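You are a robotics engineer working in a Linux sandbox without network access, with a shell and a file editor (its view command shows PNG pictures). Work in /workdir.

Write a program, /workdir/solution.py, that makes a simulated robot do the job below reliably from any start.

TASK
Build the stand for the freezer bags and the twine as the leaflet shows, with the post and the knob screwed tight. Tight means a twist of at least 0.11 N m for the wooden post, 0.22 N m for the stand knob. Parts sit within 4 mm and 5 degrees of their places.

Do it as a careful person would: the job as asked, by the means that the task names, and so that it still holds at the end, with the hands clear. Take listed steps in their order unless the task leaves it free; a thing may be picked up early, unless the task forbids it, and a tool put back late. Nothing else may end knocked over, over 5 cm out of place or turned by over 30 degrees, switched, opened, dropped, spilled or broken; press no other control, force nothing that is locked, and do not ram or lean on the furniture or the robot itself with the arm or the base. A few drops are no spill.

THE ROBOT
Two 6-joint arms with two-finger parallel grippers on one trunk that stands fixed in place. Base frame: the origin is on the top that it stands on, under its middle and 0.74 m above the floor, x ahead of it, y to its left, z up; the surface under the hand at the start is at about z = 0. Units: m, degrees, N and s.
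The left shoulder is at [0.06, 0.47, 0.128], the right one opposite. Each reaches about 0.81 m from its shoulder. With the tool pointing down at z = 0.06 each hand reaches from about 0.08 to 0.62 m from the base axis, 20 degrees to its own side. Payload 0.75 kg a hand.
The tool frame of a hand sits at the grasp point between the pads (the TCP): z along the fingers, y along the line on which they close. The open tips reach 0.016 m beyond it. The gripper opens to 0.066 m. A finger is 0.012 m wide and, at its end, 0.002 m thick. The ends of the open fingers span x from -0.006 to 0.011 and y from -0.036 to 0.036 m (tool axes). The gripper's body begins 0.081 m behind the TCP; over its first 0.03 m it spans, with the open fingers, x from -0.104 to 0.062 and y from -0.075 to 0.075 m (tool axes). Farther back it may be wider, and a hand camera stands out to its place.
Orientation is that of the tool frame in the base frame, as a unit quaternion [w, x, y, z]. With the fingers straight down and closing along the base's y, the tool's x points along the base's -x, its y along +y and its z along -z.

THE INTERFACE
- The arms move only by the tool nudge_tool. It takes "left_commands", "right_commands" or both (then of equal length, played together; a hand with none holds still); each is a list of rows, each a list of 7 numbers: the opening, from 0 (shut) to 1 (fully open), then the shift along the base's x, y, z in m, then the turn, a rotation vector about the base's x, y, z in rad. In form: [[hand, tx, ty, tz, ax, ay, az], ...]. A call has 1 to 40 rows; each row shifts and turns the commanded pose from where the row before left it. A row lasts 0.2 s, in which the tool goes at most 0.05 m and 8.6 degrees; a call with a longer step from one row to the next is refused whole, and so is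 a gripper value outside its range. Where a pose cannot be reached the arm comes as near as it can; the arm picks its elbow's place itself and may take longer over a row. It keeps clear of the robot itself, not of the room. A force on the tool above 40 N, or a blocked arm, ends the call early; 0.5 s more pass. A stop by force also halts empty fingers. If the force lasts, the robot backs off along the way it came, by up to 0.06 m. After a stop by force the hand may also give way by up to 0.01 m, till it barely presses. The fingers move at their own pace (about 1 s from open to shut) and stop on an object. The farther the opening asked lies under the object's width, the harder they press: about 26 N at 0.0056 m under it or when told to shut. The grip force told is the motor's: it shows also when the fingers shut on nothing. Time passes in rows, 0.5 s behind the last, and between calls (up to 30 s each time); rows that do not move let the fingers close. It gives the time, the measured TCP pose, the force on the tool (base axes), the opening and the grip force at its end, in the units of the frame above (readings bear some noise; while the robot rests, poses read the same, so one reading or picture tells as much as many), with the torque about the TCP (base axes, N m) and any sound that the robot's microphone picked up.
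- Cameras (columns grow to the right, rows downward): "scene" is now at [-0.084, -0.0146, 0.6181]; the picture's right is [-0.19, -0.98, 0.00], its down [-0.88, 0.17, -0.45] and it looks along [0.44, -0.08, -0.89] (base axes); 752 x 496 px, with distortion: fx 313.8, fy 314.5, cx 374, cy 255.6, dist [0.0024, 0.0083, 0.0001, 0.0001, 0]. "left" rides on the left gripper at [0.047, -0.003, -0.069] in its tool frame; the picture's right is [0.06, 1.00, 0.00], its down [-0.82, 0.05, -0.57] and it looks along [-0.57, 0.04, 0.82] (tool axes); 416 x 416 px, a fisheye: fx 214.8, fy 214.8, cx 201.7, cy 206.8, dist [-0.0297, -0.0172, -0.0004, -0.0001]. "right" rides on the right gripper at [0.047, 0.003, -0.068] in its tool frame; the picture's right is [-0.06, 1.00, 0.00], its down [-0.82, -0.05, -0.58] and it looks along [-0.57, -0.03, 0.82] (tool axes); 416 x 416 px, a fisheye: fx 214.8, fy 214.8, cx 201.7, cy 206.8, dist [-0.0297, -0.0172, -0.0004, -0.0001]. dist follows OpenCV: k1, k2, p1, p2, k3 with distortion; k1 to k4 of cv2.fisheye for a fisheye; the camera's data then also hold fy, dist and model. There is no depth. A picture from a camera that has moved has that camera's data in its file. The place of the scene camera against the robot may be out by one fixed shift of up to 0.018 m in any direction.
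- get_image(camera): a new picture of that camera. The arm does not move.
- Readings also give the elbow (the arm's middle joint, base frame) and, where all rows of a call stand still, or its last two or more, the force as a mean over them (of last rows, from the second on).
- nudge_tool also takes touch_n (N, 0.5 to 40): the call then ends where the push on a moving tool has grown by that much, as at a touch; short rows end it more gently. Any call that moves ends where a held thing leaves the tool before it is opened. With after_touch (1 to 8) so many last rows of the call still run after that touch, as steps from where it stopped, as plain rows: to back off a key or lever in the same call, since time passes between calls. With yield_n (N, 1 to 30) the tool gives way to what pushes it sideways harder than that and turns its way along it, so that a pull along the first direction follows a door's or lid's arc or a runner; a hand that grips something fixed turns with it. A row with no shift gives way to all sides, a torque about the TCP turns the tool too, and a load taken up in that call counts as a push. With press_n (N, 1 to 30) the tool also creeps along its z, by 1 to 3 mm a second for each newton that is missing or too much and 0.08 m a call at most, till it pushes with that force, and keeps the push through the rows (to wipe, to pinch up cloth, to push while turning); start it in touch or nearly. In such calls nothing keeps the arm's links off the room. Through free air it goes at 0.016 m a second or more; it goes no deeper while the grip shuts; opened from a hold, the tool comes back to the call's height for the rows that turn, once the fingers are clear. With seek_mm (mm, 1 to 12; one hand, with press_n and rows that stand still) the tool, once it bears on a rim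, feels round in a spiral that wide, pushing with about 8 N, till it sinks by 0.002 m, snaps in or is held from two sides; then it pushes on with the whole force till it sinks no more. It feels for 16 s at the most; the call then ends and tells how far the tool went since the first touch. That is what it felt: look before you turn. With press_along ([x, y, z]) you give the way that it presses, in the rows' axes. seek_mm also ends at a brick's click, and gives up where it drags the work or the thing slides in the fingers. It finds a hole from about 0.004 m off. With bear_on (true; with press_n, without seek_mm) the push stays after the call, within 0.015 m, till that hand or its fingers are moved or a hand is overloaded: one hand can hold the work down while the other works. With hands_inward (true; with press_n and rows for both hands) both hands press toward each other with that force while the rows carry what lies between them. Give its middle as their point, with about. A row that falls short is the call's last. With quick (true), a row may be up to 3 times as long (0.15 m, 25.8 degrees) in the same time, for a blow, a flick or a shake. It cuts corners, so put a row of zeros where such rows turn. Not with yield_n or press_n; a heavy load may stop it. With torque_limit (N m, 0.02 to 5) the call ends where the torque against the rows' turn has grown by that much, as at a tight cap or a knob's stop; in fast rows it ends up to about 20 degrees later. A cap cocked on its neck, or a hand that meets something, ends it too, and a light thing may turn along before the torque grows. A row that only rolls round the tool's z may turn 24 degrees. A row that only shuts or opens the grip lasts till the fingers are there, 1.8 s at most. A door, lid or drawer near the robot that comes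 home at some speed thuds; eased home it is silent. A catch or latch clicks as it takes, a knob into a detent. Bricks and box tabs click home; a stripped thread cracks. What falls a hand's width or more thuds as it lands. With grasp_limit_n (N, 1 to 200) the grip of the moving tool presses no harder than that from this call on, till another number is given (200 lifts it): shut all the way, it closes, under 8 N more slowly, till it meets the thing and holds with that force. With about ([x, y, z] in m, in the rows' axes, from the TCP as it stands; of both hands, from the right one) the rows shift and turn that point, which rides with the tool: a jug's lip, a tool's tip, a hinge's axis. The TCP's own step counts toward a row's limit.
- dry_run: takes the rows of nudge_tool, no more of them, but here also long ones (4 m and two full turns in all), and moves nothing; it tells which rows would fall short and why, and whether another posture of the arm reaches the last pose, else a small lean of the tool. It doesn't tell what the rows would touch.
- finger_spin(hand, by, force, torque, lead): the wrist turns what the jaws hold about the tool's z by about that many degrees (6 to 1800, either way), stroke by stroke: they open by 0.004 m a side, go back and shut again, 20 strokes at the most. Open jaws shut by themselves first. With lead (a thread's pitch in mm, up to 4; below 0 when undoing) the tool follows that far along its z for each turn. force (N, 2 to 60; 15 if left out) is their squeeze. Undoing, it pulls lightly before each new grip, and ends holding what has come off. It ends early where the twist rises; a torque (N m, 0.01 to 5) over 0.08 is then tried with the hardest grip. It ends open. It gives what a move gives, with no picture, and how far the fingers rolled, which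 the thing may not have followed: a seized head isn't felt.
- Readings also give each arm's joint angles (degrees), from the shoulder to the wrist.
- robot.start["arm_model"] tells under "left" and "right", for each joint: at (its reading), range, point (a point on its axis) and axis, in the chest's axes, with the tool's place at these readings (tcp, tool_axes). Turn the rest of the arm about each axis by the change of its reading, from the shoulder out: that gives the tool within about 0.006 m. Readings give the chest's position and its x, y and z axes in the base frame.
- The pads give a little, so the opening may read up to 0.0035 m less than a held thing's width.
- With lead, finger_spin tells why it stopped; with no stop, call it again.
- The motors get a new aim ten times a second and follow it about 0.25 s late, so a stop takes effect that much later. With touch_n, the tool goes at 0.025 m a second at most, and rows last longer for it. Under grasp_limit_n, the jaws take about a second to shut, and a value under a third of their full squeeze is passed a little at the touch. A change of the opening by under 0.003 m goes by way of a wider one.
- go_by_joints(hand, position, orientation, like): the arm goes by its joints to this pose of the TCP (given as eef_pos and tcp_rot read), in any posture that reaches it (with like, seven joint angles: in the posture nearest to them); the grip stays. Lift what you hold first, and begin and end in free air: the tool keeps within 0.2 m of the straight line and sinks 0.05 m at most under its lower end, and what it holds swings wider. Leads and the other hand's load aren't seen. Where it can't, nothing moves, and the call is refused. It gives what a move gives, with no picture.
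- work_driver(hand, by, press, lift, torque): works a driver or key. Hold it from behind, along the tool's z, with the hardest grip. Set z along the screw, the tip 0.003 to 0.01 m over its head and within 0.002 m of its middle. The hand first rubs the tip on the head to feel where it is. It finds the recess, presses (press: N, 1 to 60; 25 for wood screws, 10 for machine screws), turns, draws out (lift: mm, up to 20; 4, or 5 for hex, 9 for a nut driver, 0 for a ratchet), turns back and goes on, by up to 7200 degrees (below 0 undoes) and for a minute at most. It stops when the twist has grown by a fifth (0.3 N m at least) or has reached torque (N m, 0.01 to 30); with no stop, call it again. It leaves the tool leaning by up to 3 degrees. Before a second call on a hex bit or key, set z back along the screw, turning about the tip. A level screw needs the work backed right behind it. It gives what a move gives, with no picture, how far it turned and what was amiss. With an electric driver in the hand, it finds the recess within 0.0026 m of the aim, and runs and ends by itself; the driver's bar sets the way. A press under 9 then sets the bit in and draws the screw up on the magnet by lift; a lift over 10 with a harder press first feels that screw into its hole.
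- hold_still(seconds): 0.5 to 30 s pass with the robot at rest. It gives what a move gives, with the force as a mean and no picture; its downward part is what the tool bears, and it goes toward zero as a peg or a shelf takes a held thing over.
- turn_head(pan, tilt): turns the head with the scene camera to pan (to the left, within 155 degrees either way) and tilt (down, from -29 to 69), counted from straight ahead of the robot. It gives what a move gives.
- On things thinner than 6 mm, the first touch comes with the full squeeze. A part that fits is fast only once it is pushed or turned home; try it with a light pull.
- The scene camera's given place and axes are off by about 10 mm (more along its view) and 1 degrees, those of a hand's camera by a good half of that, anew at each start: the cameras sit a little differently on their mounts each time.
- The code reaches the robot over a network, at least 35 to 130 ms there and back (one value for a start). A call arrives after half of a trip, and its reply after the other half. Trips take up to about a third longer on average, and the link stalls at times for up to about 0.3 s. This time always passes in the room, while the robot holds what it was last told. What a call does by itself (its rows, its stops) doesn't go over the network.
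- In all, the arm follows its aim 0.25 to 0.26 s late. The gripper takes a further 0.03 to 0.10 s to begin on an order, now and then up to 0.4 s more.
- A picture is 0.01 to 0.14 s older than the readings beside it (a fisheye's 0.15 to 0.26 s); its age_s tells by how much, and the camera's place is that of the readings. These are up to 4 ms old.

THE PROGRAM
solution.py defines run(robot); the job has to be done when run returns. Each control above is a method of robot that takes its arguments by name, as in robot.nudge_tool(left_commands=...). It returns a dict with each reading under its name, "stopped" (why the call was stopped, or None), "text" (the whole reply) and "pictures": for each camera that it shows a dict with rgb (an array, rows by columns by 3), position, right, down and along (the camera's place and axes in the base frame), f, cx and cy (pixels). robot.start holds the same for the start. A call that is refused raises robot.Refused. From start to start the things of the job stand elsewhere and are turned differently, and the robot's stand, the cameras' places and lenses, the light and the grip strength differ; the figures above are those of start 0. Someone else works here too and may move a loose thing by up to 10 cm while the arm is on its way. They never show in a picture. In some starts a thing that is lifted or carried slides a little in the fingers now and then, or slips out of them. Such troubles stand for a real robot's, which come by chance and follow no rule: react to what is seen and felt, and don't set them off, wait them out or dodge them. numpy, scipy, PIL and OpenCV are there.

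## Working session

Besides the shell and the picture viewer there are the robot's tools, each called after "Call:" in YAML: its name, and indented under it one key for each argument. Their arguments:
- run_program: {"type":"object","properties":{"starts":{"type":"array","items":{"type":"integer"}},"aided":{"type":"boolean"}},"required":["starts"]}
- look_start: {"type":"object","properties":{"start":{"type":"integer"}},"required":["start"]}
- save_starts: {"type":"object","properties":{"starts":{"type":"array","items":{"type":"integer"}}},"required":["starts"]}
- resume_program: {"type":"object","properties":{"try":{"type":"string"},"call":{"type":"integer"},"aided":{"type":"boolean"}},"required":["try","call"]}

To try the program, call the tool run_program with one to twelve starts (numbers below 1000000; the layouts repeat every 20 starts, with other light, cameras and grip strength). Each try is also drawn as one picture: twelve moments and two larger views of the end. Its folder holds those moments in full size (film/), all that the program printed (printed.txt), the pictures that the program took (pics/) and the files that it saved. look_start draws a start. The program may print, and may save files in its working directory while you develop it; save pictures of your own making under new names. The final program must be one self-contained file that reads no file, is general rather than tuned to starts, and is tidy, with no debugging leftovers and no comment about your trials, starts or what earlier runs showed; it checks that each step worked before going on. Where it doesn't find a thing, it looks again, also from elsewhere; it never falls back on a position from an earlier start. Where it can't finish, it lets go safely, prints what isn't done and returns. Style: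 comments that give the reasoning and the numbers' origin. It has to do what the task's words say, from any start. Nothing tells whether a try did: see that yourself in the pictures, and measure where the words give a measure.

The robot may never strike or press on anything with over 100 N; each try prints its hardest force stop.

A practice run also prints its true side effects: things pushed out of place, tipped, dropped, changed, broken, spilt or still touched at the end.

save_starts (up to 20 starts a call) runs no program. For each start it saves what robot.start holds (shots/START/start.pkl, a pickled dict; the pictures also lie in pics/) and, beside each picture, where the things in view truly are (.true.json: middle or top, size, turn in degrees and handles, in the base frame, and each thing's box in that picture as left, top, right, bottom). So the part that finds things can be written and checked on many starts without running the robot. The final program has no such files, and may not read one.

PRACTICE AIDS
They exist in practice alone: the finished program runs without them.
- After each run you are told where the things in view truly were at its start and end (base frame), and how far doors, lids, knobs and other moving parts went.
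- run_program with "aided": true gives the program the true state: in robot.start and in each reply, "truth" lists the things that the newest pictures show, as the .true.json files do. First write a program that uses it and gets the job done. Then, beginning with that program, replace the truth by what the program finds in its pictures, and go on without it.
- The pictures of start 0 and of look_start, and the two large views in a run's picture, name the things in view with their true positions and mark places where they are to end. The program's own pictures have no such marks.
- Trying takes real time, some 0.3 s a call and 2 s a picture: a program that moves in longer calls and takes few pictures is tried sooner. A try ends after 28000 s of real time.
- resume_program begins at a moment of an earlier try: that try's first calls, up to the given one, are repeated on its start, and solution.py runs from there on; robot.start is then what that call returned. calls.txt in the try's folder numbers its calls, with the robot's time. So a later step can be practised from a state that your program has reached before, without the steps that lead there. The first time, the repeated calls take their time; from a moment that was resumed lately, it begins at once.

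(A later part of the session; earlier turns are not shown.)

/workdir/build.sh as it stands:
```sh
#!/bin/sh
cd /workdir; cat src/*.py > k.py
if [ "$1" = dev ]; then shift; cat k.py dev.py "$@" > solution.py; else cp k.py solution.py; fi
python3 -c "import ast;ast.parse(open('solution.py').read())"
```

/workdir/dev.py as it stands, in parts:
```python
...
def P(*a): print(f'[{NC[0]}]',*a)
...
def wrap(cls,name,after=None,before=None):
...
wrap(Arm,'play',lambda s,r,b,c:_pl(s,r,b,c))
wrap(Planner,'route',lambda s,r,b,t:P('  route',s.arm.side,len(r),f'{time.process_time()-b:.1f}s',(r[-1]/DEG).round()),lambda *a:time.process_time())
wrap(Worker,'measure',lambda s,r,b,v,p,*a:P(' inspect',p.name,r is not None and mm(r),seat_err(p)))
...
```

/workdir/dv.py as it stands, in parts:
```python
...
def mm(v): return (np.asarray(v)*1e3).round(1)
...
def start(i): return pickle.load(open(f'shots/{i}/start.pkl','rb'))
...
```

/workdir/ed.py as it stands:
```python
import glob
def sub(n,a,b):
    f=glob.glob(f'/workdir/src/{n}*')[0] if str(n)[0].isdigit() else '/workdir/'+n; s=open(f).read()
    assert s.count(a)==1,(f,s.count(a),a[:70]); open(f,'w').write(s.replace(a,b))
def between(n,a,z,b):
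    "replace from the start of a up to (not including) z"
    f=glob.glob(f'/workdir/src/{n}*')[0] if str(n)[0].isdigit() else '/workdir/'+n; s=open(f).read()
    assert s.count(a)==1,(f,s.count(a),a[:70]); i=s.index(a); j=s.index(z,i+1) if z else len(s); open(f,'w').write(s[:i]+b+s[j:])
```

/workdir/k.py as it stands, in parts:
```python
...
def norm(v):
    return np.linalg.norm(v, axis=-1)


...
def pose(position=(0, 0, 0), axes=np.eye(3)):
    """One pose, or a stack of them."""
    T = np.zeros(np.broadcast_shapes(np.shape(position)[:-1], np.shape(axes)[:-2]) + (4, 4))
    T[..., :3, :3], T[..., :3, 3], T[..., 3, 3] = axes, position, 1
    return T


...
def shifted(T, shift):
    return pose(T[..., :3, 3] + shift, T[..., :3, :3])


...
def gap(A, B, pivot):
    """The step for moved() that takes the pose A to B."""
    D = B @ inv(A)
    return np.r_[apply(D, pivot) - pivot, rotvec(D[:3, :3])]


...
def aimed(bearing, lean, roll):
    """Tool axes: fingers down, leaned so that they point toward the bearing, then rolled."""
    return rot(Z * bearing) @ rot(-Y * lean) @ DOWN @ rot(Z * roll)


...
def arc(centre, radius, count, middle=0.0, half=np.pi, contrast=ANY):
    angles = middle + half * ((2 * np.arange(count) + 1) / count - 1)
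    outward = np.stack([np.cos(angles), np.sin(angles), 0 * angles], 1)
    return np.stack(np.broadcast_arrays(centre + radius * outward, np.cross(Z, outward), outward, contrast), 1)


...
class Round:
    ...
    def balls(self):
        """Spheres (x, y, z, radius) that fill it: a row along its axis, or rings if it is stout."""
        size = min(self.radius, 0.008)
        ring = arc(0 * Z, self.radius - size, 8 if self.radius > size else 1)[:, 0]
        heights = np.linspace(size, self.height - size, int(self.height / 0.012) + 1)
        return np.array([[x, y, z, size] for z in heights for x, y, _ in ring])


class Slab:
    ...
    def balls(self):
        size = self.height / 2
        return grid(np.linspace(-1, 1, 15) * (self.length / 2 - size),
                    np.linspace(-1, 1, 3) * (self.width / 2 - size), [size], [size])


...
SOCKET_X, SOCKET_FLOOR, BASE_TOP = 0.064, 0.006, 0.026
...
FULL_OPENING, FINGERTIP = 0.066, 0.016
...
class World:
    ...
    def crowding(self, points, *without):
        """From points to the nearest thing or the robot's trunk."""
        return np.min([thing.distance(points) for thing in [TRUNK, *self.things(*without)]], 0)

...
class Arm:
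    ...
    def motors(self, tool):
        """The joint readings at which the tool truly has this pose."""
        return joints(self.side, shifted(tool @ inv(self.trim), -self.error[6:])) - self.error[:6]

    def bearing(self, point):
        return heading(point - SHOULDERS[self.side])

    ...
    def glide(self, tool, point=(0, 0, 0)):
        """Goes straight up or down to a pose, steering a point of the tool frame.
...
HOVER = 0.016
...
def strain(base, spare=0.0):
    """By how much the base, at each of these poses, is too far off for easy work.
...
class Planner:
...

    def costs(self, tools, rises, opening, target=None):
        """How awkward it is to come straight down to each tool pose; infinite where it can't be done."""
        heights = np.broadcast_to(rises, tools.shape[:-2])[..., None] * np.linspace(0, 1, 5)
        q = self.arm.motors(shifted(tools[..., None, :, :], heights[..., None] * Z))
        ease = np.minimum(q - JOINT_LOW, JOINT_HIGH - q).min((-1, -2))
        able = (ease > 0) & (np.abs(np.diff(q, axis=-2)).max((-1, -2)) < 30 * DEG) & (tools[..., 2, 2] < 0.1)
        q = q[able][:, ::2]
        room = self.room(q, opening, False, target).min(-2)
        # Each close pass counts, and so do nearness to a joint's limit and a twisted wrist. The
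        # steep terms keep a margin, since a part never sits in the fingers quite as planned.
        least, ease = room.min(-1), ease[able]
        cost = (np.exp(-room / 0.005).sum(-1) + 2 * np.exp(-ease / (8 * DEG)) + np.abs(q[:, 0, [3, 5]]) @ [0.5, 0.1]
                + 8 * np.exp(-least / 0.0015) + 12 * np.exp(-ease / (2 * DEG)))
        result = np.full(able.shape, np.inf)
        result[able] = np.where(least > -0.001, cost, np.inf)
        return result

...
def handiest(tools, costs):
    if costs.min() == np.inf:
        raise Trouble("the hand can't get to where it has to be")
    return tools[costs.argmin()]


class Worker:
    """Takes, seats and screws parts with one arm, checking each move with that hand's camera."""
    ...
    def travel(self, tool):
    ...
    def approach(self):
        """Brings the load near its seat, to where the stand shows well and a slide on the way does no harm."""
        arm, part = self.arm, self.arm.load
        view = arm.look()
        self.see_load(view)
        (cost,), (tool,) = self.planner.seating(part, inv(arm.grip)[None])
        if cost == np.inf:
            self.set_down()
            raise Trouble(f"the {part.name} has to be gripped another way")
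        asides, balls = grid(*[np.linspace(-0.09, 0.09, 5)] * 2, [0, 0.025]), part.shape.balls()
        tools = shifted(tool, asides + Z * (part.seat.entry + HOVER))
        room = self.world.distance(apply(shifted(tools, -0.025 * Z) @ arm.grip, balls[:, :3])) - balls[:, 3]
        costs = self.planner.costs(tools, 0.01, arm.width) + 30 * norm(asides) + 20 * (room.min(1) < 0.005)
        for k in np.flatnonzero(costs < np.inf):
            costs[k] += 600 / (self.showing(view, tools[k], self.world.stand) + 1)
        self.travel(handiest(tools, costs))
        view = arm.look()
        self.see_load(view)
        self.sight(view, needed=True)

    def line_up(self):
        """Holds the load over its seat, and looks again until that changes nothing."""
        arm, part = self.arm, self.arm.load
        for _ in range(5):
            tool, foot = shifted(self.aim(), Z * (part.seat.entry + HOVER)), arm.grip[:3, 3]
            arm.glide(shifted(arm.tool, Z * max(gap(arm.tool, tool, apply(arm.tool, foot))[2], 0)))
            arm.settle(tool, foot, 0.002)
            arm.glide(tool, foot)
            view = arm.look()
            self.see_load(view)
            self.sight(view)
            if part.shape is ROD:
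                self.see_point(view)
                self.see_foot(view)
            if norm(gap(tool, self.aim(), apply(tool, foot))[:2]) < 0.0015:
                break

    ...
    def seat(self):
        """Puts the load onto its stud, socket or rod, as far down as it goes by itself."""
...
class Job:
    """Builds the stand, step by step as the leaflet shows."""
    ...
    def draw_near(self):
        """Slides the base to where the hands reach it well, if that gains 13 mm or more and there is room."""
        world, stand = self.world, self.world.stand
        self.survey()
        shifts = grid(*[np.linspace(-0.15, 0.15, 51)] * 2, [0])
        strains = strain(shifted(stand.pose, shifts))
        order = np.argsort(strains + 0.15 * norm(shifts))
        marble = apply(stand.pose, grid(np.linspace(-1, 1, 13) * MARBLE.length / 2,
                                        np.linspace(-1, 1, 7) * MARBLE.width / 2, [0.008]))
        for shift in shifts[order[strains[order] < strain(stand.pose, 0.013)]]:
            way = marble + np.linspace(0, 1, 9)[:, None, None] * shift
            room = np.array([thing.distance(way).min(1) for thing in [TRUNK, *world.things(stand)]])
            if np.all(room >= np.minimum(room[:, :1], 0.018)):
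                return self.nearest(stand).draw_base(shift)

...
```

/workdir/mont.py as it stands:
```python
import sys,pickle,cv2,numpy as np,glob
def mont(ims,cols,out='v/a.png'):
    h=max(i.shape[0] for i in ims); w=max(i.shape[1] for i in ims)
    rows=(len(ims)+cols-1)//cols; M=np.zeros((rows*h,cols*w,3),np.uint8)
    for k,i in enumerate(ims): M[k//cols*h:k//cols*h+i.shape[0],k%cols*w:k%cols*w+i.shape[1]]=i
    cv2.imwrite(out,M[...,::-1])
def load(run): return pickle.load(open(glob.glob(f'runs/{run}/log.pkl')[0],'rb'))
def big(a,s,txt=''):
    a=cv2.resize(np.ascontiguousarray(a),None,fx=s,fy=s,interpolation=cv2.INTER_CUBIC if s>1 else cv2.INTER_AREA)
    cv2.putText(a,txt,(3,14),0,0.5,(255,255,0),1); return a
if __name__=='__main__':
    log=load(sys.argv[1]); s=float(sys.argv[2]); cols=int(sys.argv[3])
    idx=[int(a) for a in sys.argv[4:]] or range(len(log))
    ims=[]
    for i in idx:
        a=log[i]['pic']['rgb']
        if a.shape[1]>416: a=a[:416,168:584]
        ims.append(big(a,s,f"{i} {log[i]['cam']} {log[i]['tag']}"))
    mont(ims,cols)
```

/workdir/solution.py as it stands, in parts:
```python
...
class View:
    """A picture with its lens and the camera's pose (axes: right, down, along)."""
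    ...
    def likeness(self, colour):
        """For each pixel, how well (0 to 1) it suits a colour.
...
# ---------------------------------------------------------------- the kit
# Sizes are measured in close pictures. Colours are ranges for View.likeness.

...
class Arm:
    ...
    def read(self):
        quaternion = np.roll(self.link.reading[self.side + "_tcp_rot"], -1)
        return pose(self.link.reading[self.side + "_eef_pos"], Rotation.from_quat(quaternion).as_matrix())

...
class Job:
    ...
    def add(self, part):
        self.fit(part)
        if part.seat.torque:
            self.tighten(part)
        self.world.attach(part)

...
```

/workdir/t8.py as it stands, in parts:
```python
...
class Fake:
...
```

```bash
cd /workdir && python - <<'EOF'
from ed import *
sub(30,"# Sizes are measured in close pictures. Colours are ranges for View.likeness.","# Outer sizes are the kit's own; details are measured in close pictures. Colours are ranges for View.likeness.")
EOF
./build.sh; awk 'length>120{print FILENAME": "FNR}' solution.py; python -m pyflakes solution.py 2>&1 | head; python -m pycodestyle --max-line-length=120 solution.py 2>&1 | head -5; grep -n -i "truth\|open(\|pickle\|trial\|\bruns\?\b\|start [0-9]\|debug\|TODO" solution.py | head; grep -n "print(" solution.py; python - <<'EOF'
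import ast,re,collections
s=open('/workdir/solution.py').read(); t=ast.parse(s)
names=set()
for n in ast.walk(t):
    if isinstance(n,(ast.FunctionDef,ast.ClassDef)): names.add(n.name)
    if isinstance(n,ast.Name) and isinstance(n.ctx,ast.Store): names.add(n.id)
    if isinstance(n,ast.Attribute) and isinstance(n.ctx,ast.Store): names.add(n.attr)
    if isinstance(n,ast.arg): names.add(n.arg)
used={n.id for n in ast.walk(t) if isinstance(n,ast.Name) and isinstance(n.ctx,ast.Load)}|{n.attr for n in ast.walk(t) if isinstance(n,ast.Attribute) and isinstance(n.ctx,ast.Load)}
print(names-used)
print([m.start() and s[:m.start()].count('\n') for m in re.finditer(r'\n\n\n\n',s)], [s[:m.start()].count('\n')+3 for m in re.finditer(r'[^\n]\n\n# -----',s)])
EOF
cat t80.py; cat t38.py
```

```text
python3.13: No module named pyflakes
python3.13: No module named pycodestyle
450:            # The outline runs along a face where that turns away, and from face to face along a rim.
1055:        """Runs commanded poses as rows."""
1417:    A rod is a mirror, whose streaks all run along it. So the point is where the streaks end and
1425:    def runs(slant):
1430:    streaks = np.cumsum(np.mean((runs(0) - 0.2) * seen, 1))
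1432:    edges = (np.sqrt(np.minimum(norm(along) / 0.3, 1)) + np.abs(flank) * runs(0.3 * flank[:, None]) / 2) * seen
1442:    The mirror's streaks all run along the rod, so only changes along its length count. They are
2124:def run(robot):
2097:                print("Trying again, since", trouble)
2130:            print("Given up, since", trouble)
2132:    print("Not fitted: " + ", ".join(missing) if missing else "The stand is built.")
{'run', '_'}
[] [20]
# t80.py RUNNO... : last true offsets of parts from their seats (mm, deg)
from dv import *
import glob
for no in sys.argv[1:]:
  for d in sorted(glob.glob(f'runs/{no}_*')):
    try: L=load(d[5:])
    except Exception as e: continue
    last={}
    for l in L:
        tr=l['truth'] or []; b=[t for t in tr if t['name']=='marble base']
        if not b: continue
        b=b[0]
        for t in tr:
            if t['name'] in('freezer bag roll','twine spool','wooden yoke','pointed rod'):
                v=rot(-Z*b['yaw']*DEG)@(np.array(t['centre'])-b['centre']); n=t['name'].split()[-1]
                if n=='rod': n+='+' if v[0]>0 else '-'
                if n!='yoke': v[0]-=np.sign(v[0])*.064
                last[n]=f"{norm(v[:2])*1e3:.1f}/{t['tilt']}"+(f"/{(t['yaw']-b['yaw']+90)%180-90:.1f}" if n=='yoke' else '')
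    print(d[5:],' '.join(f'{k} {v}' for k,v in sorted(last.items())))
import re,glob,sys,pickle,numpy as np
for f in sorted(sum([glob.glob(f'runs/{a}_*/out.txt') for a in sys.argv[1:]],[])):
    S={'post':[],'knob':[]}; cur=None
    for l in open(f):
        if '==' in l: cur='post' if 'post' in l else 'knob' if 'knob' in l else None
        m=re.search(r'tq (\S+) lag <(\S+)> <(\S+)> (\[.*\])',l)
        if m and cur: S[cur].append((float(m[1]),float(m[2]),float(m[3]),eval(m[4])))
    if not S['knob']: continue
    side=None
    F=np.median([max(l['r']['left_gripper_force'],l['r']['right_gripper_force']) for l in pickle.load(open(f.replace('out.txt','log.pkl'),'rb')) if max(l['r']['left_gripper_force'],l['r']['right_gripper_force'])>10])
    w=lambda a:(a+180)%360-180
    p=[s for s in S['post'] if len(s[3])>=2]; e=p[-1][3][1]-p[-1][3][0]
    k=[s for s in S['knob'] if len(s[3])==3]
    a=' '.join(f"{s[0]*100:.0f}/{s[1]*10:.0f}@{w(e-s[3][1]+s[3][0]):.0f}" for s in p[-13:])
    ke=k[-1][3][2]-k[-1][3][1]
    b=' '.join(f"{s[0]*100:.0f}/{s[1]*10:.0f}@{w(e-s[3][1]+s[3][0]):.0f},{w(ke-s[3][2]+s[3][1]):.0f}" for s in k[-9:])
    print(f[14:16],f'F{F:.0f} e{w(e):.0f}',a,'|',b)
```

Call:
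run_program:
  starts: [1000]

```text
start 1000: the program ran to its end; ended at 1312 s after 1072 calls; force stops 1, the hardest at 40 N; side effects: none; picture: runs/056_start1000/film.png
truly, at the start (base frame, m): marble base middle [0.208, -0.012, 0.02], turned -177.0 degrees; pointed rod middle [0.341, 0.272, 0.093], turned -80.0 degrees; pointed rod middle [0.351, 0.219, 0.093], turned -80.0 degrees; freezer bag roll middle [0.209, -0.163, 0.065], turned -21.0 degrees; twine spool middle [0.383, -0.13, 0.05], turned -17.0 degrees; wooden yoke middle [0.273, -0.363, 0.021], turned -96.0 degrees; wooden post middle [0.362, 0.16, 0.085], turned 100.0 degrees; stand knob middle [0.438, -0.03, 0.012], turned 102.0 degrees; post tray middle [0.312, 0.208, 0.017], turned -80.0 degrees; bag stand leaflet middle [0.591, -0.084, 0.133], turned -91.0 degrees; refill tray middle [0.322, -0.368, 0.01], turned -96.0 degrees
truly, at the end (base frame, m): marble base middle [0.145, 0.001, 0.02], turned 176.0 degrees; pointed rod middle [0.209, -0.004, 0.095], turned -99.0 degrees; pointed rod middle [0.081, 0.005, 0.095], turned 53.0 degrees; freezer bag roll middle [0.079, 0.004, 0.091], turned -55.0 degrees; twine spool middle [0.209, -0.003, 0.076], turned 36.0 degrees; wooden yoke middle [0.144, 0.0, 0.171], turned 176.0 degrees; wooden post middle [0.145, 0.001, 0.107], turned 66.0 degrees; stand knob middle [0.145, 0.001, 0.188], turned 46.0 degrees; refill tray middle [0.322, -0.368, 0.01], turned -96.0 degrees; post tray middle [0.312, 0.208, 0.017], turned -80.0 degrees
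Trying again, since the base is not where it was
Trying again, since the left arm stopped: stopped in row 5 (left hand): the force on the tool passed its limit at 40 N (the readings are from after the stop); the commanded pose is now the measured one
Trying again, since the fingers met something at the rod
The stand is built.
```

```bash
cd /workdir; ls runs/056_start1000 runs/056_start1000/film; grep -n -i "stop" runs/056_start1000/calls.txt | head; sed -n 1,5p runs/056_start1000/calls.txt | cut -c1-200; ls runs/056_start1000/pics | head -5; ls runs/056_start1000/pics | wc -l
```

```text
runs/056_start1000:
calls.txt
film
film.png
pics
printed.txt
solution.py

runs/056_start1000/film:
00_0s.png
01_59s.png
02_100s.png
03_155s.png
04_239s.png
05_370s.png
06_520s.png
07_645s.png
08_746s.png
09_896s.png
10_1067s.png
11_1312s.png
1 0.8 s go_by_joints
2 2.0 s nudge_tool
3 4.6 s nudge_tool
4 5.4 s go_by_joints
5 6.5 s hold_still
000_left.json
000_left.png
000_right.json
000_right.png
000_scene.json
218
```

View /workdir/runs/056_start1000/film.png

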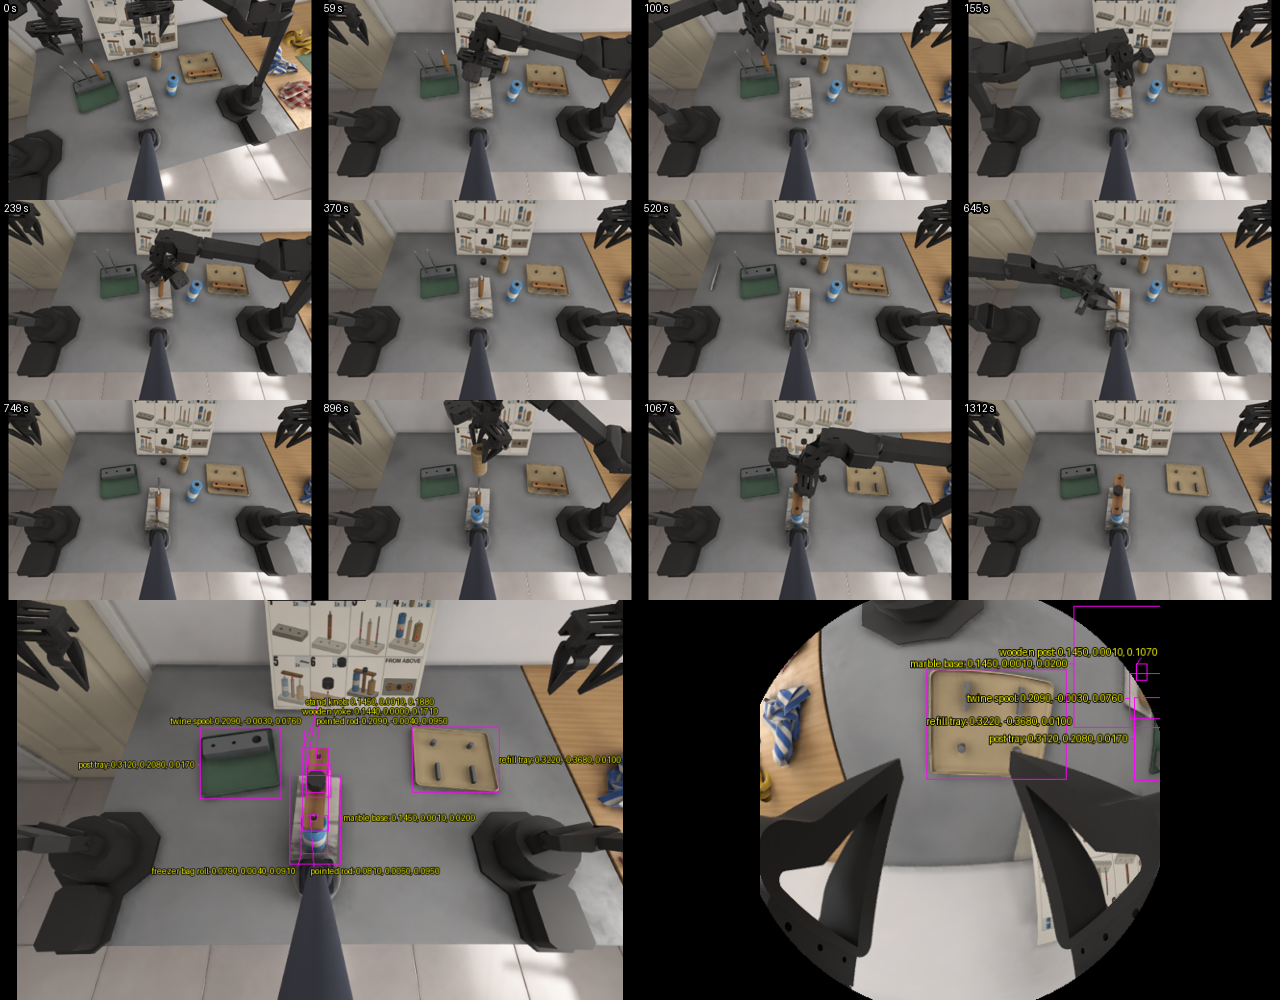

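```bash
cd /workdir && awk '$2>365 && $2<530' runs/056_start1000/calls.txt | awk '{printf "%s:%s:%s ",$1,$2,substr($4,1,5)}'; echo; python - <<'EOF'
import json,glob
for f in sorted(glob.glob('runs/056_start1000/pics/*.json'))[24:46]:
    j=json.load(open(f)); print(f[-16:],{k:j[k] for k in j if k in('t','position','along')})
EOF
```

```text
292:370.1:nudge 293:370.9:go_by 294:372.0:hold_ 295:372.1:get_i 296:377.1:nudge 297:379.2:nudge 298:380.4:nudge 299:381.4:hold_ 300:381.5:get_i 301:383.6:nudge 302:384.4:nudge 303:385.2:nudge 304:386.0:nudge 305:387.2:nudge 306:388.2:nudge 307:389.3:nudge 308:390.3:nudge 309:391.3:nudge 310:392.3:nudge 311:393.1:nudge 312:394.2:hold_ 313:394.2:get_i 314:395.3:nudge 315:396.1:nudge 316:396.9:nudge 317:398.2:nudge 318:399.4:nudge 319:400.2:nudge 320:401.0:nudge 321:401.8:nudge 322:402.6:nudge 323:403.6:nudge 324:404.6:nudge 325:405.6:nudge 326:406.6:nudge 327:407.7:hold_ 328:407.8:get_i 329:411.2:nudge 330:412.3:hold_ 331:412.4:get_i 332:415.5:nudge 333:417.5:nudge 334:418.7:nudge 335:420.5:nudge 336:421.5:nudge 337:422.6:nudge 338:423.7:nudge 339:424.5:nudge 340:425.7:nudge 341:426.5:nudge 342:427.3:nudge 343:428.4:nudge 344:429.9:nudge 345:430.6:nudge 346:431.6:nudge 347:434.0:nudge 348:435.1:hold_ 349:435.2:get_i 350:437.9:nudge 351:438.7:go_by 352:440.2:nudge 353:445.6:nudge 354:446.4:nudge 355:447.4:nudge 356:448.4:nudge 357:449.4:nudge 358:450.4:nudge 359:451.3:nudge 360:452.1:nudge 361:452.9:nudge 362:454.3:nudge 363:455.3:nudge 364:456.1:nudge 365:456.9:nudge 366:457.7:nudge 367:458.6:nudge 368:459.6:nudge 369:460.6:nudge 370:461.6:nudge 371:462.6:nudge 372:464.4:nudge 373:465.2:go_by 374:466.3:hold_ 375:466.4:get_i 376:474.1:nudge 377:475.1:hold_ 378:475.2:get_i 379:480.2:nudge 380:481.3:hold_ 381:481.5:get_i 382:482.8:nudge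 383:483.8:hold_ 384:483.9:get_i 385:485.1:nudge 386:486.2:hold_ 387:486.3:get_i 388:493.2:nudge 389:494.3:hold_ 390:494.4:get_i 391:496.1:nudge 392:496.9:nudge 393:497.7:nudge 394:498.4:nudge 395:499.2:nudge 396:500.0:nudge 397:500.8:nudge 398:501.6:nudge 399:502.7:hold_ 400:502.8:get_i 401:503.8:nudge 402:504.6:nudge 403:505.4:nudge 404:506.2:nudge 405:507.0:nudge 406:507.8:nudge 407:508.6:nudge 408:509.4:nudge 409:510.5:nudge 410:511.3:nudge 411:517.7:nudge 412:518.5:go_by 413:519.6:hold_ 414:519.6:get_i 415:522.2:nudge 416:523.3:hold_ 417:523.4:get_i 418:527.4:nudge 419:528.4:hold_ 420:528.5:get_i 421:529.7:nudge 
s/1088_left.json {'position': [0.1245, -0.0449, 0.2804], 'along': [0.169, 0.5149, -0.8405]}
cs/109_left.json {'position': [0.1863, 0.0357, 0.2451], 'along': [0.186, -0.5632, -0.8051]}
s/1127_left.json {'position': [0.1791, 0.0301, 0.3047], 'along': [-0.476, -0.3782, -0.7939]}
cs/130_left.json {'position': [0.1877, 0.0347, 0.2174], 'along': [0.1906, -0.5676, -0.8009]}
cs/144_left.json {'position': [0.1884, 0.035, 0.2902], 'along': [0.1849, -0.5674, -0.8024]}
s/152_right.json {'position': [0.2478, 0.0162, 0.286], 'along': [-0.447, -0.3406, -0.8272]}
s/178_right.json {'position': [0.247, 0.0165, 0.2277], 'along': [-0.4266, -0.3503, -0.8338]}
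s/195_right.json {'position': [0.2475, 0.0182, 0.2265], 'along': [-0.4293, -0.3597, -0.8285]}
s/217_right.json {'position': [0.2468, 0.0175, 0.2277], 'along': [-0.4279, -0.354, -0.8317]}
s/250_right.json {'position': [0.2475, 0.0177, 0.2274], 'along': [-0.4312, -0.3572, -0.8285]}
s/292_right.json {'position': [0.2472, 0.0182, 0.2251], 'along': [-0.4335, -0.3576, -0.8272]}
s/327_right.json {'position': [0.2555, -0.016, 0.2882], 'along': [-0.5223, 0.0598, -0.8507]}
s/332_scene.json {'position': [-0.0872, -0.0, 0.6147], 'along': [0.4057, -0.0002, -0.914]}
cs/337_left.json {'position': [0.3129, 0.2514, 0.2767], 'along': [0.4342, -0.4108, -0.8017]}
cs/351_left.json {'position': [0.3124, 0.2496, 0.2034], 'along': [0.4348, -0.4086, -0.8026]}
cs/366_left.json {'position': [0.3137, 0.2507, 0.2539], 'along': [0.4404, -0.4078, -0.7999]}
cs/369_left.json {'position': [0.192, 0.0154, 0.2582], 'along': [0.4247, -0.3854, -0.8192]}
cs/388_left.json {'position': [0.1096, 0.0181, 0.26], 'along': [0.4274, -0.3719, -0.8241]}
s/416_scene.json {'position': [-0.0872, -0.0, 0.6147], 'along': [0.4057, -0.0002, -0.914]}
cs/419_left.json {'position': [0.2347, 0.4117, 0.3523], 'along': [0.577, 0.0078, -0.8167]}
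cs/422_left.json {'position': [0.3198, 0.4469, 0.1819], 'along': [0.0495, -0.6088, -0.7917]}
cs/425_left.json {'position': [0.3649, 0.4734, 0.1827], 'along': [0.0458, -0.6075, -0.793]}
```

```bash
cd /workdir && cat > pm.py <<'EOF'
# pm.py RUN scale cols name... : montage of a run's own pictures -> v/a.png
import sys,cv2,numpy as np,glob
r,s,c=sys.argv[1],float(sys.argv[2]),int(sys.argv[3]); I=[]
for n in sys.argv[4:]:
    f=glob.glob(f'runs/{r}/pics/{n}_*.png')[0]; a=cv2.imread(f); a=cv2.resize(a,None,fx=s*416/a.shape[0],fy=s*416/a.shape[0]); w=a.shape[0]; o=(a.shape[1]-w)//2; a=a[:,o:o+w].copy()
    cv2.putText(a,f.split('/')[-1][:-4],(3,14),0,.5,(0,255,255),1); I.append(a)
while len(I)%c: I.append(0*I[0])
cv2.imwrite('v/a.png',np.vstack([np.hstack(I[i:i+c]) for i in range(0,len(I),c)]))
EOF
python pm.py 056_start1000 1 3 369 388 416
```

```text
(no output)
```

View /workdir/v/a.png

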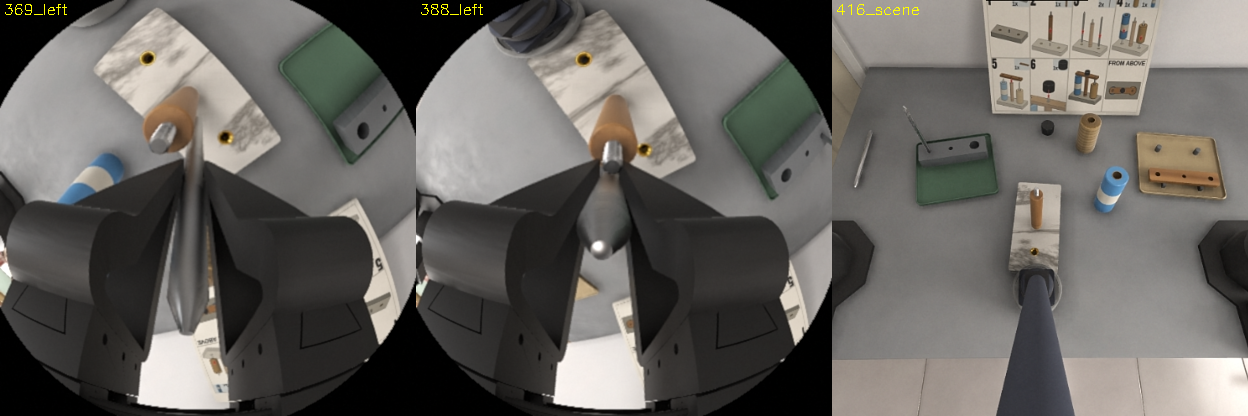

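```bash
cd /workdir && cat > t88.py <<'EOF'
# true base moves between pictures vs. the hand's own move
from dv import *
import glob
for d in sorted(glob.glob('runs/0[45][0-9]_start*')):
    if int(d[5:8])<45: continue
    try: L=load(d[5:])
    except Exception: continue
    prev=None
    for l in L:
        b=[t for t in (l['truth'] or []) if t['name']=='marble base']
        if not b: continue
        c=np.array(b[0]['centre']); h={s:np.array(l['r'][s+'_eef_pos']) for s in('left','right')}
        if prev and norm(c-prev[0])>.005 and int(l['tag'][1:])>0:
            s=l['cam'] if l['cam']!='scene' else 'left'
            print(d[5:],prev[2],l['tag'],l['cam'],'base',mm(c-prev[0])[:2],'hand',mm(h[s]-prev[1][s]).round(),'w',l['r'][s+'_grip_width'])
        prev=c,h,l['tag']
EOF
python t88.py | grep -v "w 0.0\(29\|30\|3$\)"
```

```text
046_start211 c24 c27 left base [44. 27.] hand [ -1.   1. -70.] w 0.0659
046_start216 c24 c27 left base [-89. -25.] hand [ 13. -38. -70.] w 0.0659
046_start216 c182 c203 right base [ 4. -3.] hand [ 3. -3.  2.] w 0.0376
046_start217 c297 c306 left base [-77. -30.] hand [-91. -46.  -6.] w 0.0089
046_start217 c407 c419 left base [-62.  -8.] hand [-34.  -4. -15.] w 0.0089
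046_start219 c308 c324 left base [  3. -11.] hand [-86. -41. -23.] w 0.0101
046_start219 c324 c332 left base [  9. -31.] hand [ -3. -11.  -4.] w 0.0094
046_start219 c332 c344 left base [ 0. -3.] hand [ 12. -15.   3.] w 0.0094
046_start219 c386 c402 left base [-1.  5.] hand [-1.  2. 87.] w 0.0242
049_start223 c27 c32 right base [-61.   3.] hand [ -29.  417. -105.] w 0.066
049_start225 c890 c953 right base [-3.  9.] hand [-6.  5. 18.] w 0.0487
050_start236 c974 c1007 right base [-6.  4.] hand [-8.  5. -1.] w 0.0483
051_start240 c24 c27 left base [-18. -62.] hand [  1.   0. -68.] w 0.066
054_start276 c27 c32 right base [-65. -35.] hand [ -56.  399. -105.] w 0.0661
```

```bash
cd /workdir; python - <<'EOF'
from ed import *
sub(60,'''    def costs(self, tools, rises''','''    def blocked(self, starts, end):
        """Whether the straight way from each tool pose to the end one passes closer to things than its ends are."""
        room = self.room(np.linspace(self.arm.motors(starts), self.arm.motors(end), 25), self.arm.width).min(-1)
        return room.min(0) < np.minimum(room[[0, -1]].min(0) - 0.003, 0.012)

    def costs(self, tools, rises''')
sub(70,'''        tools = shifted(tool, asides + Z * (part.seat.entry + HOVER))
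''','''        hover = shifted(tool, Z * (part.seat.entry + HOVER))
        tools = shifted(hover, asides)
''')
sub(70,'''        costs = self.planner.costs(tools, 0.01, arm.width) + 30 * norm(asides) + 20 * (room.min(1) < 0.005)
''','''        risky = (room.min(1) < 0.005) | self.planner.blocked(tools, hover)
        costs = self.planner.costs(tools, 0.01, arm.width) + 30 * norm(asides) + 20 * risky
''')
sub(70,'''            arm.glide(shifted(arm.tool, Z * max(gap(''','''            if self.planner.blocked(arm.tool, tool):
                self.travel(tool)
            arm.glide(shifted(arm.tool, Z * max(gap(''')
sub('dev.py',"wrap(Planner,'route'","wrap(Planner,'blocked',lambda s,r,b,a,e:(r.ndim or r or norm((a-e)[:3,3])>.01) and P('  blocked',r.sum(),'' if r.ndim else mm((a-e)[:3,3])+mm(s.room(np.linspace(s.arm.motors(a),s.arm.motors(e),7),s.arm.width).min(-1))))\nwrap(Planner,'route'")
EOF
./build.sh dev; ls t8.py t10.py; sed -n 1,30p t10.py; grep -ln "draw_near" t*.py
```

```text
t10.py
t8.py
# offline planner test
from t8 import *
WW=pickle.load(open('v/worlds.pkl','rb'))
for f in fs:
    l=load(f[5:])[0]; J=Job(Fake(l)); W=J.world; out=[]; t0=time.time()
    for i,T in zip(W.items,WW[f[-2:]]): i.pose=T
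    for p in W.parts:
        if p.pose is None: W.attach(p); continue
        holds,own=grasps(p); ch=[]
        for w in J.workers:
            c,t=w.planner.handle(p,p.pose,holds,rise_out(p)); c2=w.planner.seating(p,holds)[0] if c.min()<np.inf else c
            k=(c+c2+own).argmin(); ch.append((c[k]+c2[k]+own[k],w.arm.side[0],c[k],c2[k],np.arcsin(holds[k][0,2]),k//9))
        b=min(ch); out.append(f"{p.name.split()[-1][:3]} {b[1]} {b[2]:.0f}+{b[3]:.0f} {b[4]:.1f}{'*'*b[5]}")
        if p.seat.torque:
            p.pose=W.goal(p); cs=[]
            for w in J.workers: t=w.screw_pose(p,p.pose); cs.append(float(w.planner.costs(t[None],rise_over(p,p.pose,t),p.opening)[0]))
            out[-1]+=f' S{min(cs):.0f}'
        W.attach(p)
    print(f[-2:],'|'.join(out),f'{time.time()-t0:.0f}s')
t23.py
```

Call:
run_program:
  starts: [1000]
  aided: true

```text
start 1000: the program ran to its end; ended at 1084 s after 916 calls; force stops 0; side effects: none; picture: runs/057_start1000/film.png
truly, at the start (base frame, m): marble base middle [0.208, -0.012, 0.02], turned -177.0 degrees; pointed rod middle [0.341, 0.272, 0.093], turned -80.0 degrees; pointed rod middle [0.351, 0.219, 0.093], turned -80.0 degrees; freezer bag roll middle [0.209, -0.163, 0.065], turned -21.0 degrees; twine spool middle [0.383, -0.13, 0.05], turned -17.0 degrees; wooden yoke middle [0.273, -0.363, 0.021], turned -96.0 degrees; wooden post middle [0.362, 0.16, 0.085], turned 100.0 degrees; stand knob middle [0.438, -0.03, 0.012], turned 102.0 degrees; post tray middle [0.312, 0.208, 0.017], turned -80.0 degrees; bag stand leaflet middle [0.591, -0.084, 0.133], turned -91.0 degrees; refill tray middle [0.322, -0.368, 0.01], turned -96.0 degrees
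truly, at the end (base frame, m): marble base middle [0.208, -0.012, 0.02], turned -177.0 degrees; pointed rod middle [0.272, -0.009, 0.095], turned -141.0 degrees; pointed rod middle [0.144, -0.015, 0.095], turned -121.0 degrees; freezer bag roll middle [0.144, -0.015, 0.091], turned -50.0 degrees; twine spool middle [0.272, -0.009, 0.076], turned 15.0 degrees; wooden yoke middle [0.209, -0.012, 0.171], turned -178.0 degrees; wooden post middle [0.208, -0.012, 0.107], turned -32.0 degrees; stand knob middle [0.208, -0.012, 0.188], turned 88.0 degrees; refill tray middle [0.322, -0.368, 0.01], turned -96.0 degrees; post tray middle [0.312, 0.208, 0.017], turned -80.0 degrees
[916] The stand is built.
```

```bash
cd /workdir && grep -E "blocked|== add|plan " runs/057_start1000/out.txt | cut -c1-150; cat t23.py | head -30
```

```text
[46] == add post t 83.5
[48]  plan seating 10.1 left grasp (0.0 0.0 122.0) lean 17
[81]   blocked 0 
[85]   blocked 0 (1.0 45.0 1.4)(31.2 30.3 25.1 20.8 17.8 16.5 15.9)
[281] == add rod t 358.9
[285]  plan seating 10.5 left grasp (0.0 0.0 125.0) lean 0
[317]   blocked 4 
[321]   blocked 0 (-0.2 -0.1 25.4)(40.7 36.5 32.3 28.0 23.8 19.5 15.3)
[353] == add rod t 433.4
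[357]  plan seating 10.9 left grasp (0.0 0.0 125.0) lean 17
[392]   blocked 8 
[395]   blocked 0 (-2.7 0.3 24.1)(40.2 36.3 32.3 28.3 24.3 20.3 16.3)
[426] == add bag roll t 512.1
[430]  plan seating 10.9 right grasp (0.0 0.0 100.0) lean 17
[460]   blocked 0 
[464]   blocked 0 (-44.9 0.4 -0.6)(26.0 21.0 17.3 15.5 15.5 15.7 17.8)
[513] == add twine spool t 608.0
[518]  plan seating 11.8 right grasp (0.0 0.0 82.0) lean 32
[548]   blocked 0 
[551]   blocked 0 (-89.1 -89.5 22.0)(74.3 58.0 44.4 36.1 30.9 24.3 19.5)
[602] == add yoke t 707.0
[606]  plan seating 7.7 right grasp (-0.0 0.0 14.0) lean 0
[635]   blocked 0 
[638]   blocked 0 (-2.4 -89.6 -1.5)(64.2 50.3 36.5 24.8 17.3 15.6 15.8)
[667] == add knob t 777.7
[675]  plan seating 8.3 right grasp (-1.3 -2.3 20.6) lean 17
[703]   blocked 0 
[707]   blocked 0 (45.4 -44.9 0.2)(34.1 30.9 29.3 23.6 18.5 17.0 17.3)
from t8 import *
WW=pickle.load(open('v/worlds.pkl','rb'))
for f in fs:
    l=load(f[5:])[0]; J=Job(Fake(l)); W=J.world; t0=time.time()
    for i,T in zip(W.items,WW[f[-2:]]): i.pose=T
    J.survey=lambda:None; S=[None]
    def d(): 
        r=norm((apply(W.stand.pose,np.outer([0,-SOCKET_X,SOCKET_X],X))[:,None]-list(SHOULDERS.values()))*FLAT); return f'{r[0].min():.3f} {r.max(0).round(3)}'
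    def db(s,shift): S[0]=shift; W.stand.pose=shifted(W.stand.pose,shift)
    Worker.draw_base=db; a=d(); J.draw_near(); t1=time.time()-t0; out=[]
    for p in W.parts[:5]:
        if p is W.roll: J.choose_sides()
        c,w,t=J.plan(p); out.append(f'{w.arm.side[0]}{c:.0f}/{np.arccos(-t[2,2]):.1f}'); W.attach(p)
    print(f[-2:],a,S[0] is not None and (mm(S[0])[:2],d()),*out,f'{t1:.1f}s')
```

```bash
cd /workdir && cat > t89.py <<'EOF'
from t8 import *
WW=pickle.load(open('v/worlds.pkl','rb'))
for f in fs:
    l=load(f[5:])[0]; J=Job(Fake(l)); W=J.world
    for i,T in zip(W.items,WW[f[-2:]]): i.pose=T
    J.survey=lambda:None; S=[]
    def db(s,shift):
        arm=s.arm; goal=W.stand.foot+shift
        axes=[aimed(arm.bearing(goal),lean,0) for lean in (0,.2,.4)]
        tools=pose(W.stand.foot+Z*(BASE_TOP+.008),axes)@pose(-Z*(FINGERTIP-.004)); t=handiest(tools,s.planner.costs(tools,.04,.03))
        P=W.stand.pose; W.stand.pose=None
        c,r=arm.balls(arm.motors(shifted(t,np.linspace(0,1,5)[:,None]*shift)),.03)
        S.append((mm(shift)[:2],arm.side,mm((W.crowding(c)-r).min(-1)))); W.stand.pose=shifted(P,shift)
    Worker.draw_base=db; s0=strain(W.stand.pose); J.draw_near()
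    print(f[-2:],round(s0,3),round(strain(W.stand.pose),3),*(S[0] if S else ()))
EOF
python t89.py
```

```text
21 0.271 0.0 [-84. -12.] right [126.3 124.  115.3 101.6  90.2]
22 0.0 0.0
23 0.033 0.033
24 0.049 0.0 [-12.  48.] right [88.6 77.9 67.5 57.6 48.3]
25 0.072 0.0 [-12. -12.] right [64.5 66.7 69.1 71.6 74.1]
26 0.0 0.0
27 0.0 0.0
28 0.0 0.0
29 0.022 0.0 [ 0. 24.] right [47.1 51.1 55.2 55.9 54.9]
30 0.0 0.0
31 0.0 0.0
32 0.0 0.0
33 0.03 0.03
34 0.0 0.0
35 0.0 0.0
36 0.0 0.0
37 0.0 0.0
38 0.048 0.0 [-54.  30.] right [101.6  95.6  91.2  83.9  74.2]
39 0.0 0.0
46 0.0 0.0
```

```bash
cd /workdir && python - <<'EOF'
from ed import *
sub(80,'''        for shift in shifts[order[strains[order] < strain(stand.pose, 0.013)]]:
            way = marble + np''','''        rail = arc(stand.foot + Z * 0.125, 0.075, 16)[:, 0]  # of the gripper that holds the stud
        for shift in shifts[order[strains[order] < strain(stand.pose, 0.013)]]:
            way = np.vstack([marble, rail]) + np''')
EOF
./build.sh dev; python t89.py | grep right
```

```text
21 0.271 0.0 [-84. -12.] right [126.3 124.  115.3 101.6  90.2]
24 0.049 0.0 [-12.  48.] right [88.6 77.9 67.5 57.6 48.3]
25 0.072 0.0 [-12. -12.] right [64.5 66.7 69.1 71.6 74.1]
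29 0.022 0.0 [ 0. 24.] right [47.1 51.1 55.2 55.9 54.9]
38 0.048 0.0 [-54.  30.] right [101.6  95.6  91.2  83.9  74.2]
```

```bash
cd /workdir && cat > t90.py <<'EOF'
# t90.py RUNNO..: things that moved between pictures other than the part being worked on
from dv import *
import glob,re
N={'post':'wooden post','rod':'pointed rod','bag roll':'freezer bag roll','twine spool':'twine spool','yoke':'wooden yoke','knob':'stand knob'}
for d in sorted(sum([glob.glob(f'runs/{n}_start*') for n in sys.argv[1:]],[])):
    try: L=load(d[5:])
    except Exception: continue
    steps=[(int(a),b) for a,b in re.findall(r'\[(\d+)\] == (?:add )?(.*) t ',open(d+'/out.txt').read())]
    prev={}
    for l in L:
        n=int(l['tag'][1:]); step=[b for a,b in steps if a<n][-1]; out=[]; now={}
        for t in l['truth'] or []: now.setdefault(t['name'],[]).append(np.array(t['centre']))
        for name,cs in now.items():
            if name in prev and name not in (N.get(step),N.get(prev[name][2])) and 'cloth' not in name and len(prev[name][0])>=len(cs):
                dd=max((min((c-p for p in prev[name][0]),key=norm) for c in cs),key=norm)
                if norm(dd)>.0035 and not(step=='draw_near' and name=='marble base'): out.append((name.split()[-1],prev[name][1],mm(dd).round().astype(int).tolist()))
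            prev[name]=cs,n,step
        if out: print(d[5:],n,step,*([o for o in out if o[0]=='base'] or out))
EOF
python t90.py 045 046 048 049 050 052 055 057
```

```text
046_start211 27 prepare ('base', 24, [44, 27, 0])
046_start215 855 knob ('base', 831, [4, -1, 0])
046_start216 27 prepare ('base', 24, [-89, -25, 0])
046_start216 203 post ('base', 182, [4, -3, 0])
046_start216 490 bag roll ('yoke', 475, [-4, -1, 0]) ('tray', 475, [-3, -3, 0])
046_start217 306 rod ('base', 297, [-77, -30, 0])
046_start217 419 rod ('base', 407, [-62, -8, 0])
046_start219 324 rod ('base', 308, [3, -11, 9])
046_start219 332 rod ('base', 324, [9, -31, -8])
046_start219 344 rod ('base', 332, [0, -3, 5])
046_start219 386 rod ('post', 364, [0, -6, 1])
046_start219 402 rod ('base', 386, [-1, 5, -8])
049_start223 32 prepare ('base', 27, [-61, 3, 0])
049_start225 953 knob ('base', 890, [-3, 9, 0])
050_start234 170 post ('base', 153, [3, 2, 0])
050_start236 570 bag roll ('yoke', 555, [-16, 0, 0]) ('tray', 555, [-15, -4, 0])
050_start236 1007 knob ('base', 974, [-6, 4, 0])
052_start256 475 bag roll ('yoke', 461, [-15, -1, 0]) ('tray', 461, [-15, -5, 0])
052_start256 870 knob ('rod', 847, [2, -3, 0]) ('spool', 847, [2, -3, 0])
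```

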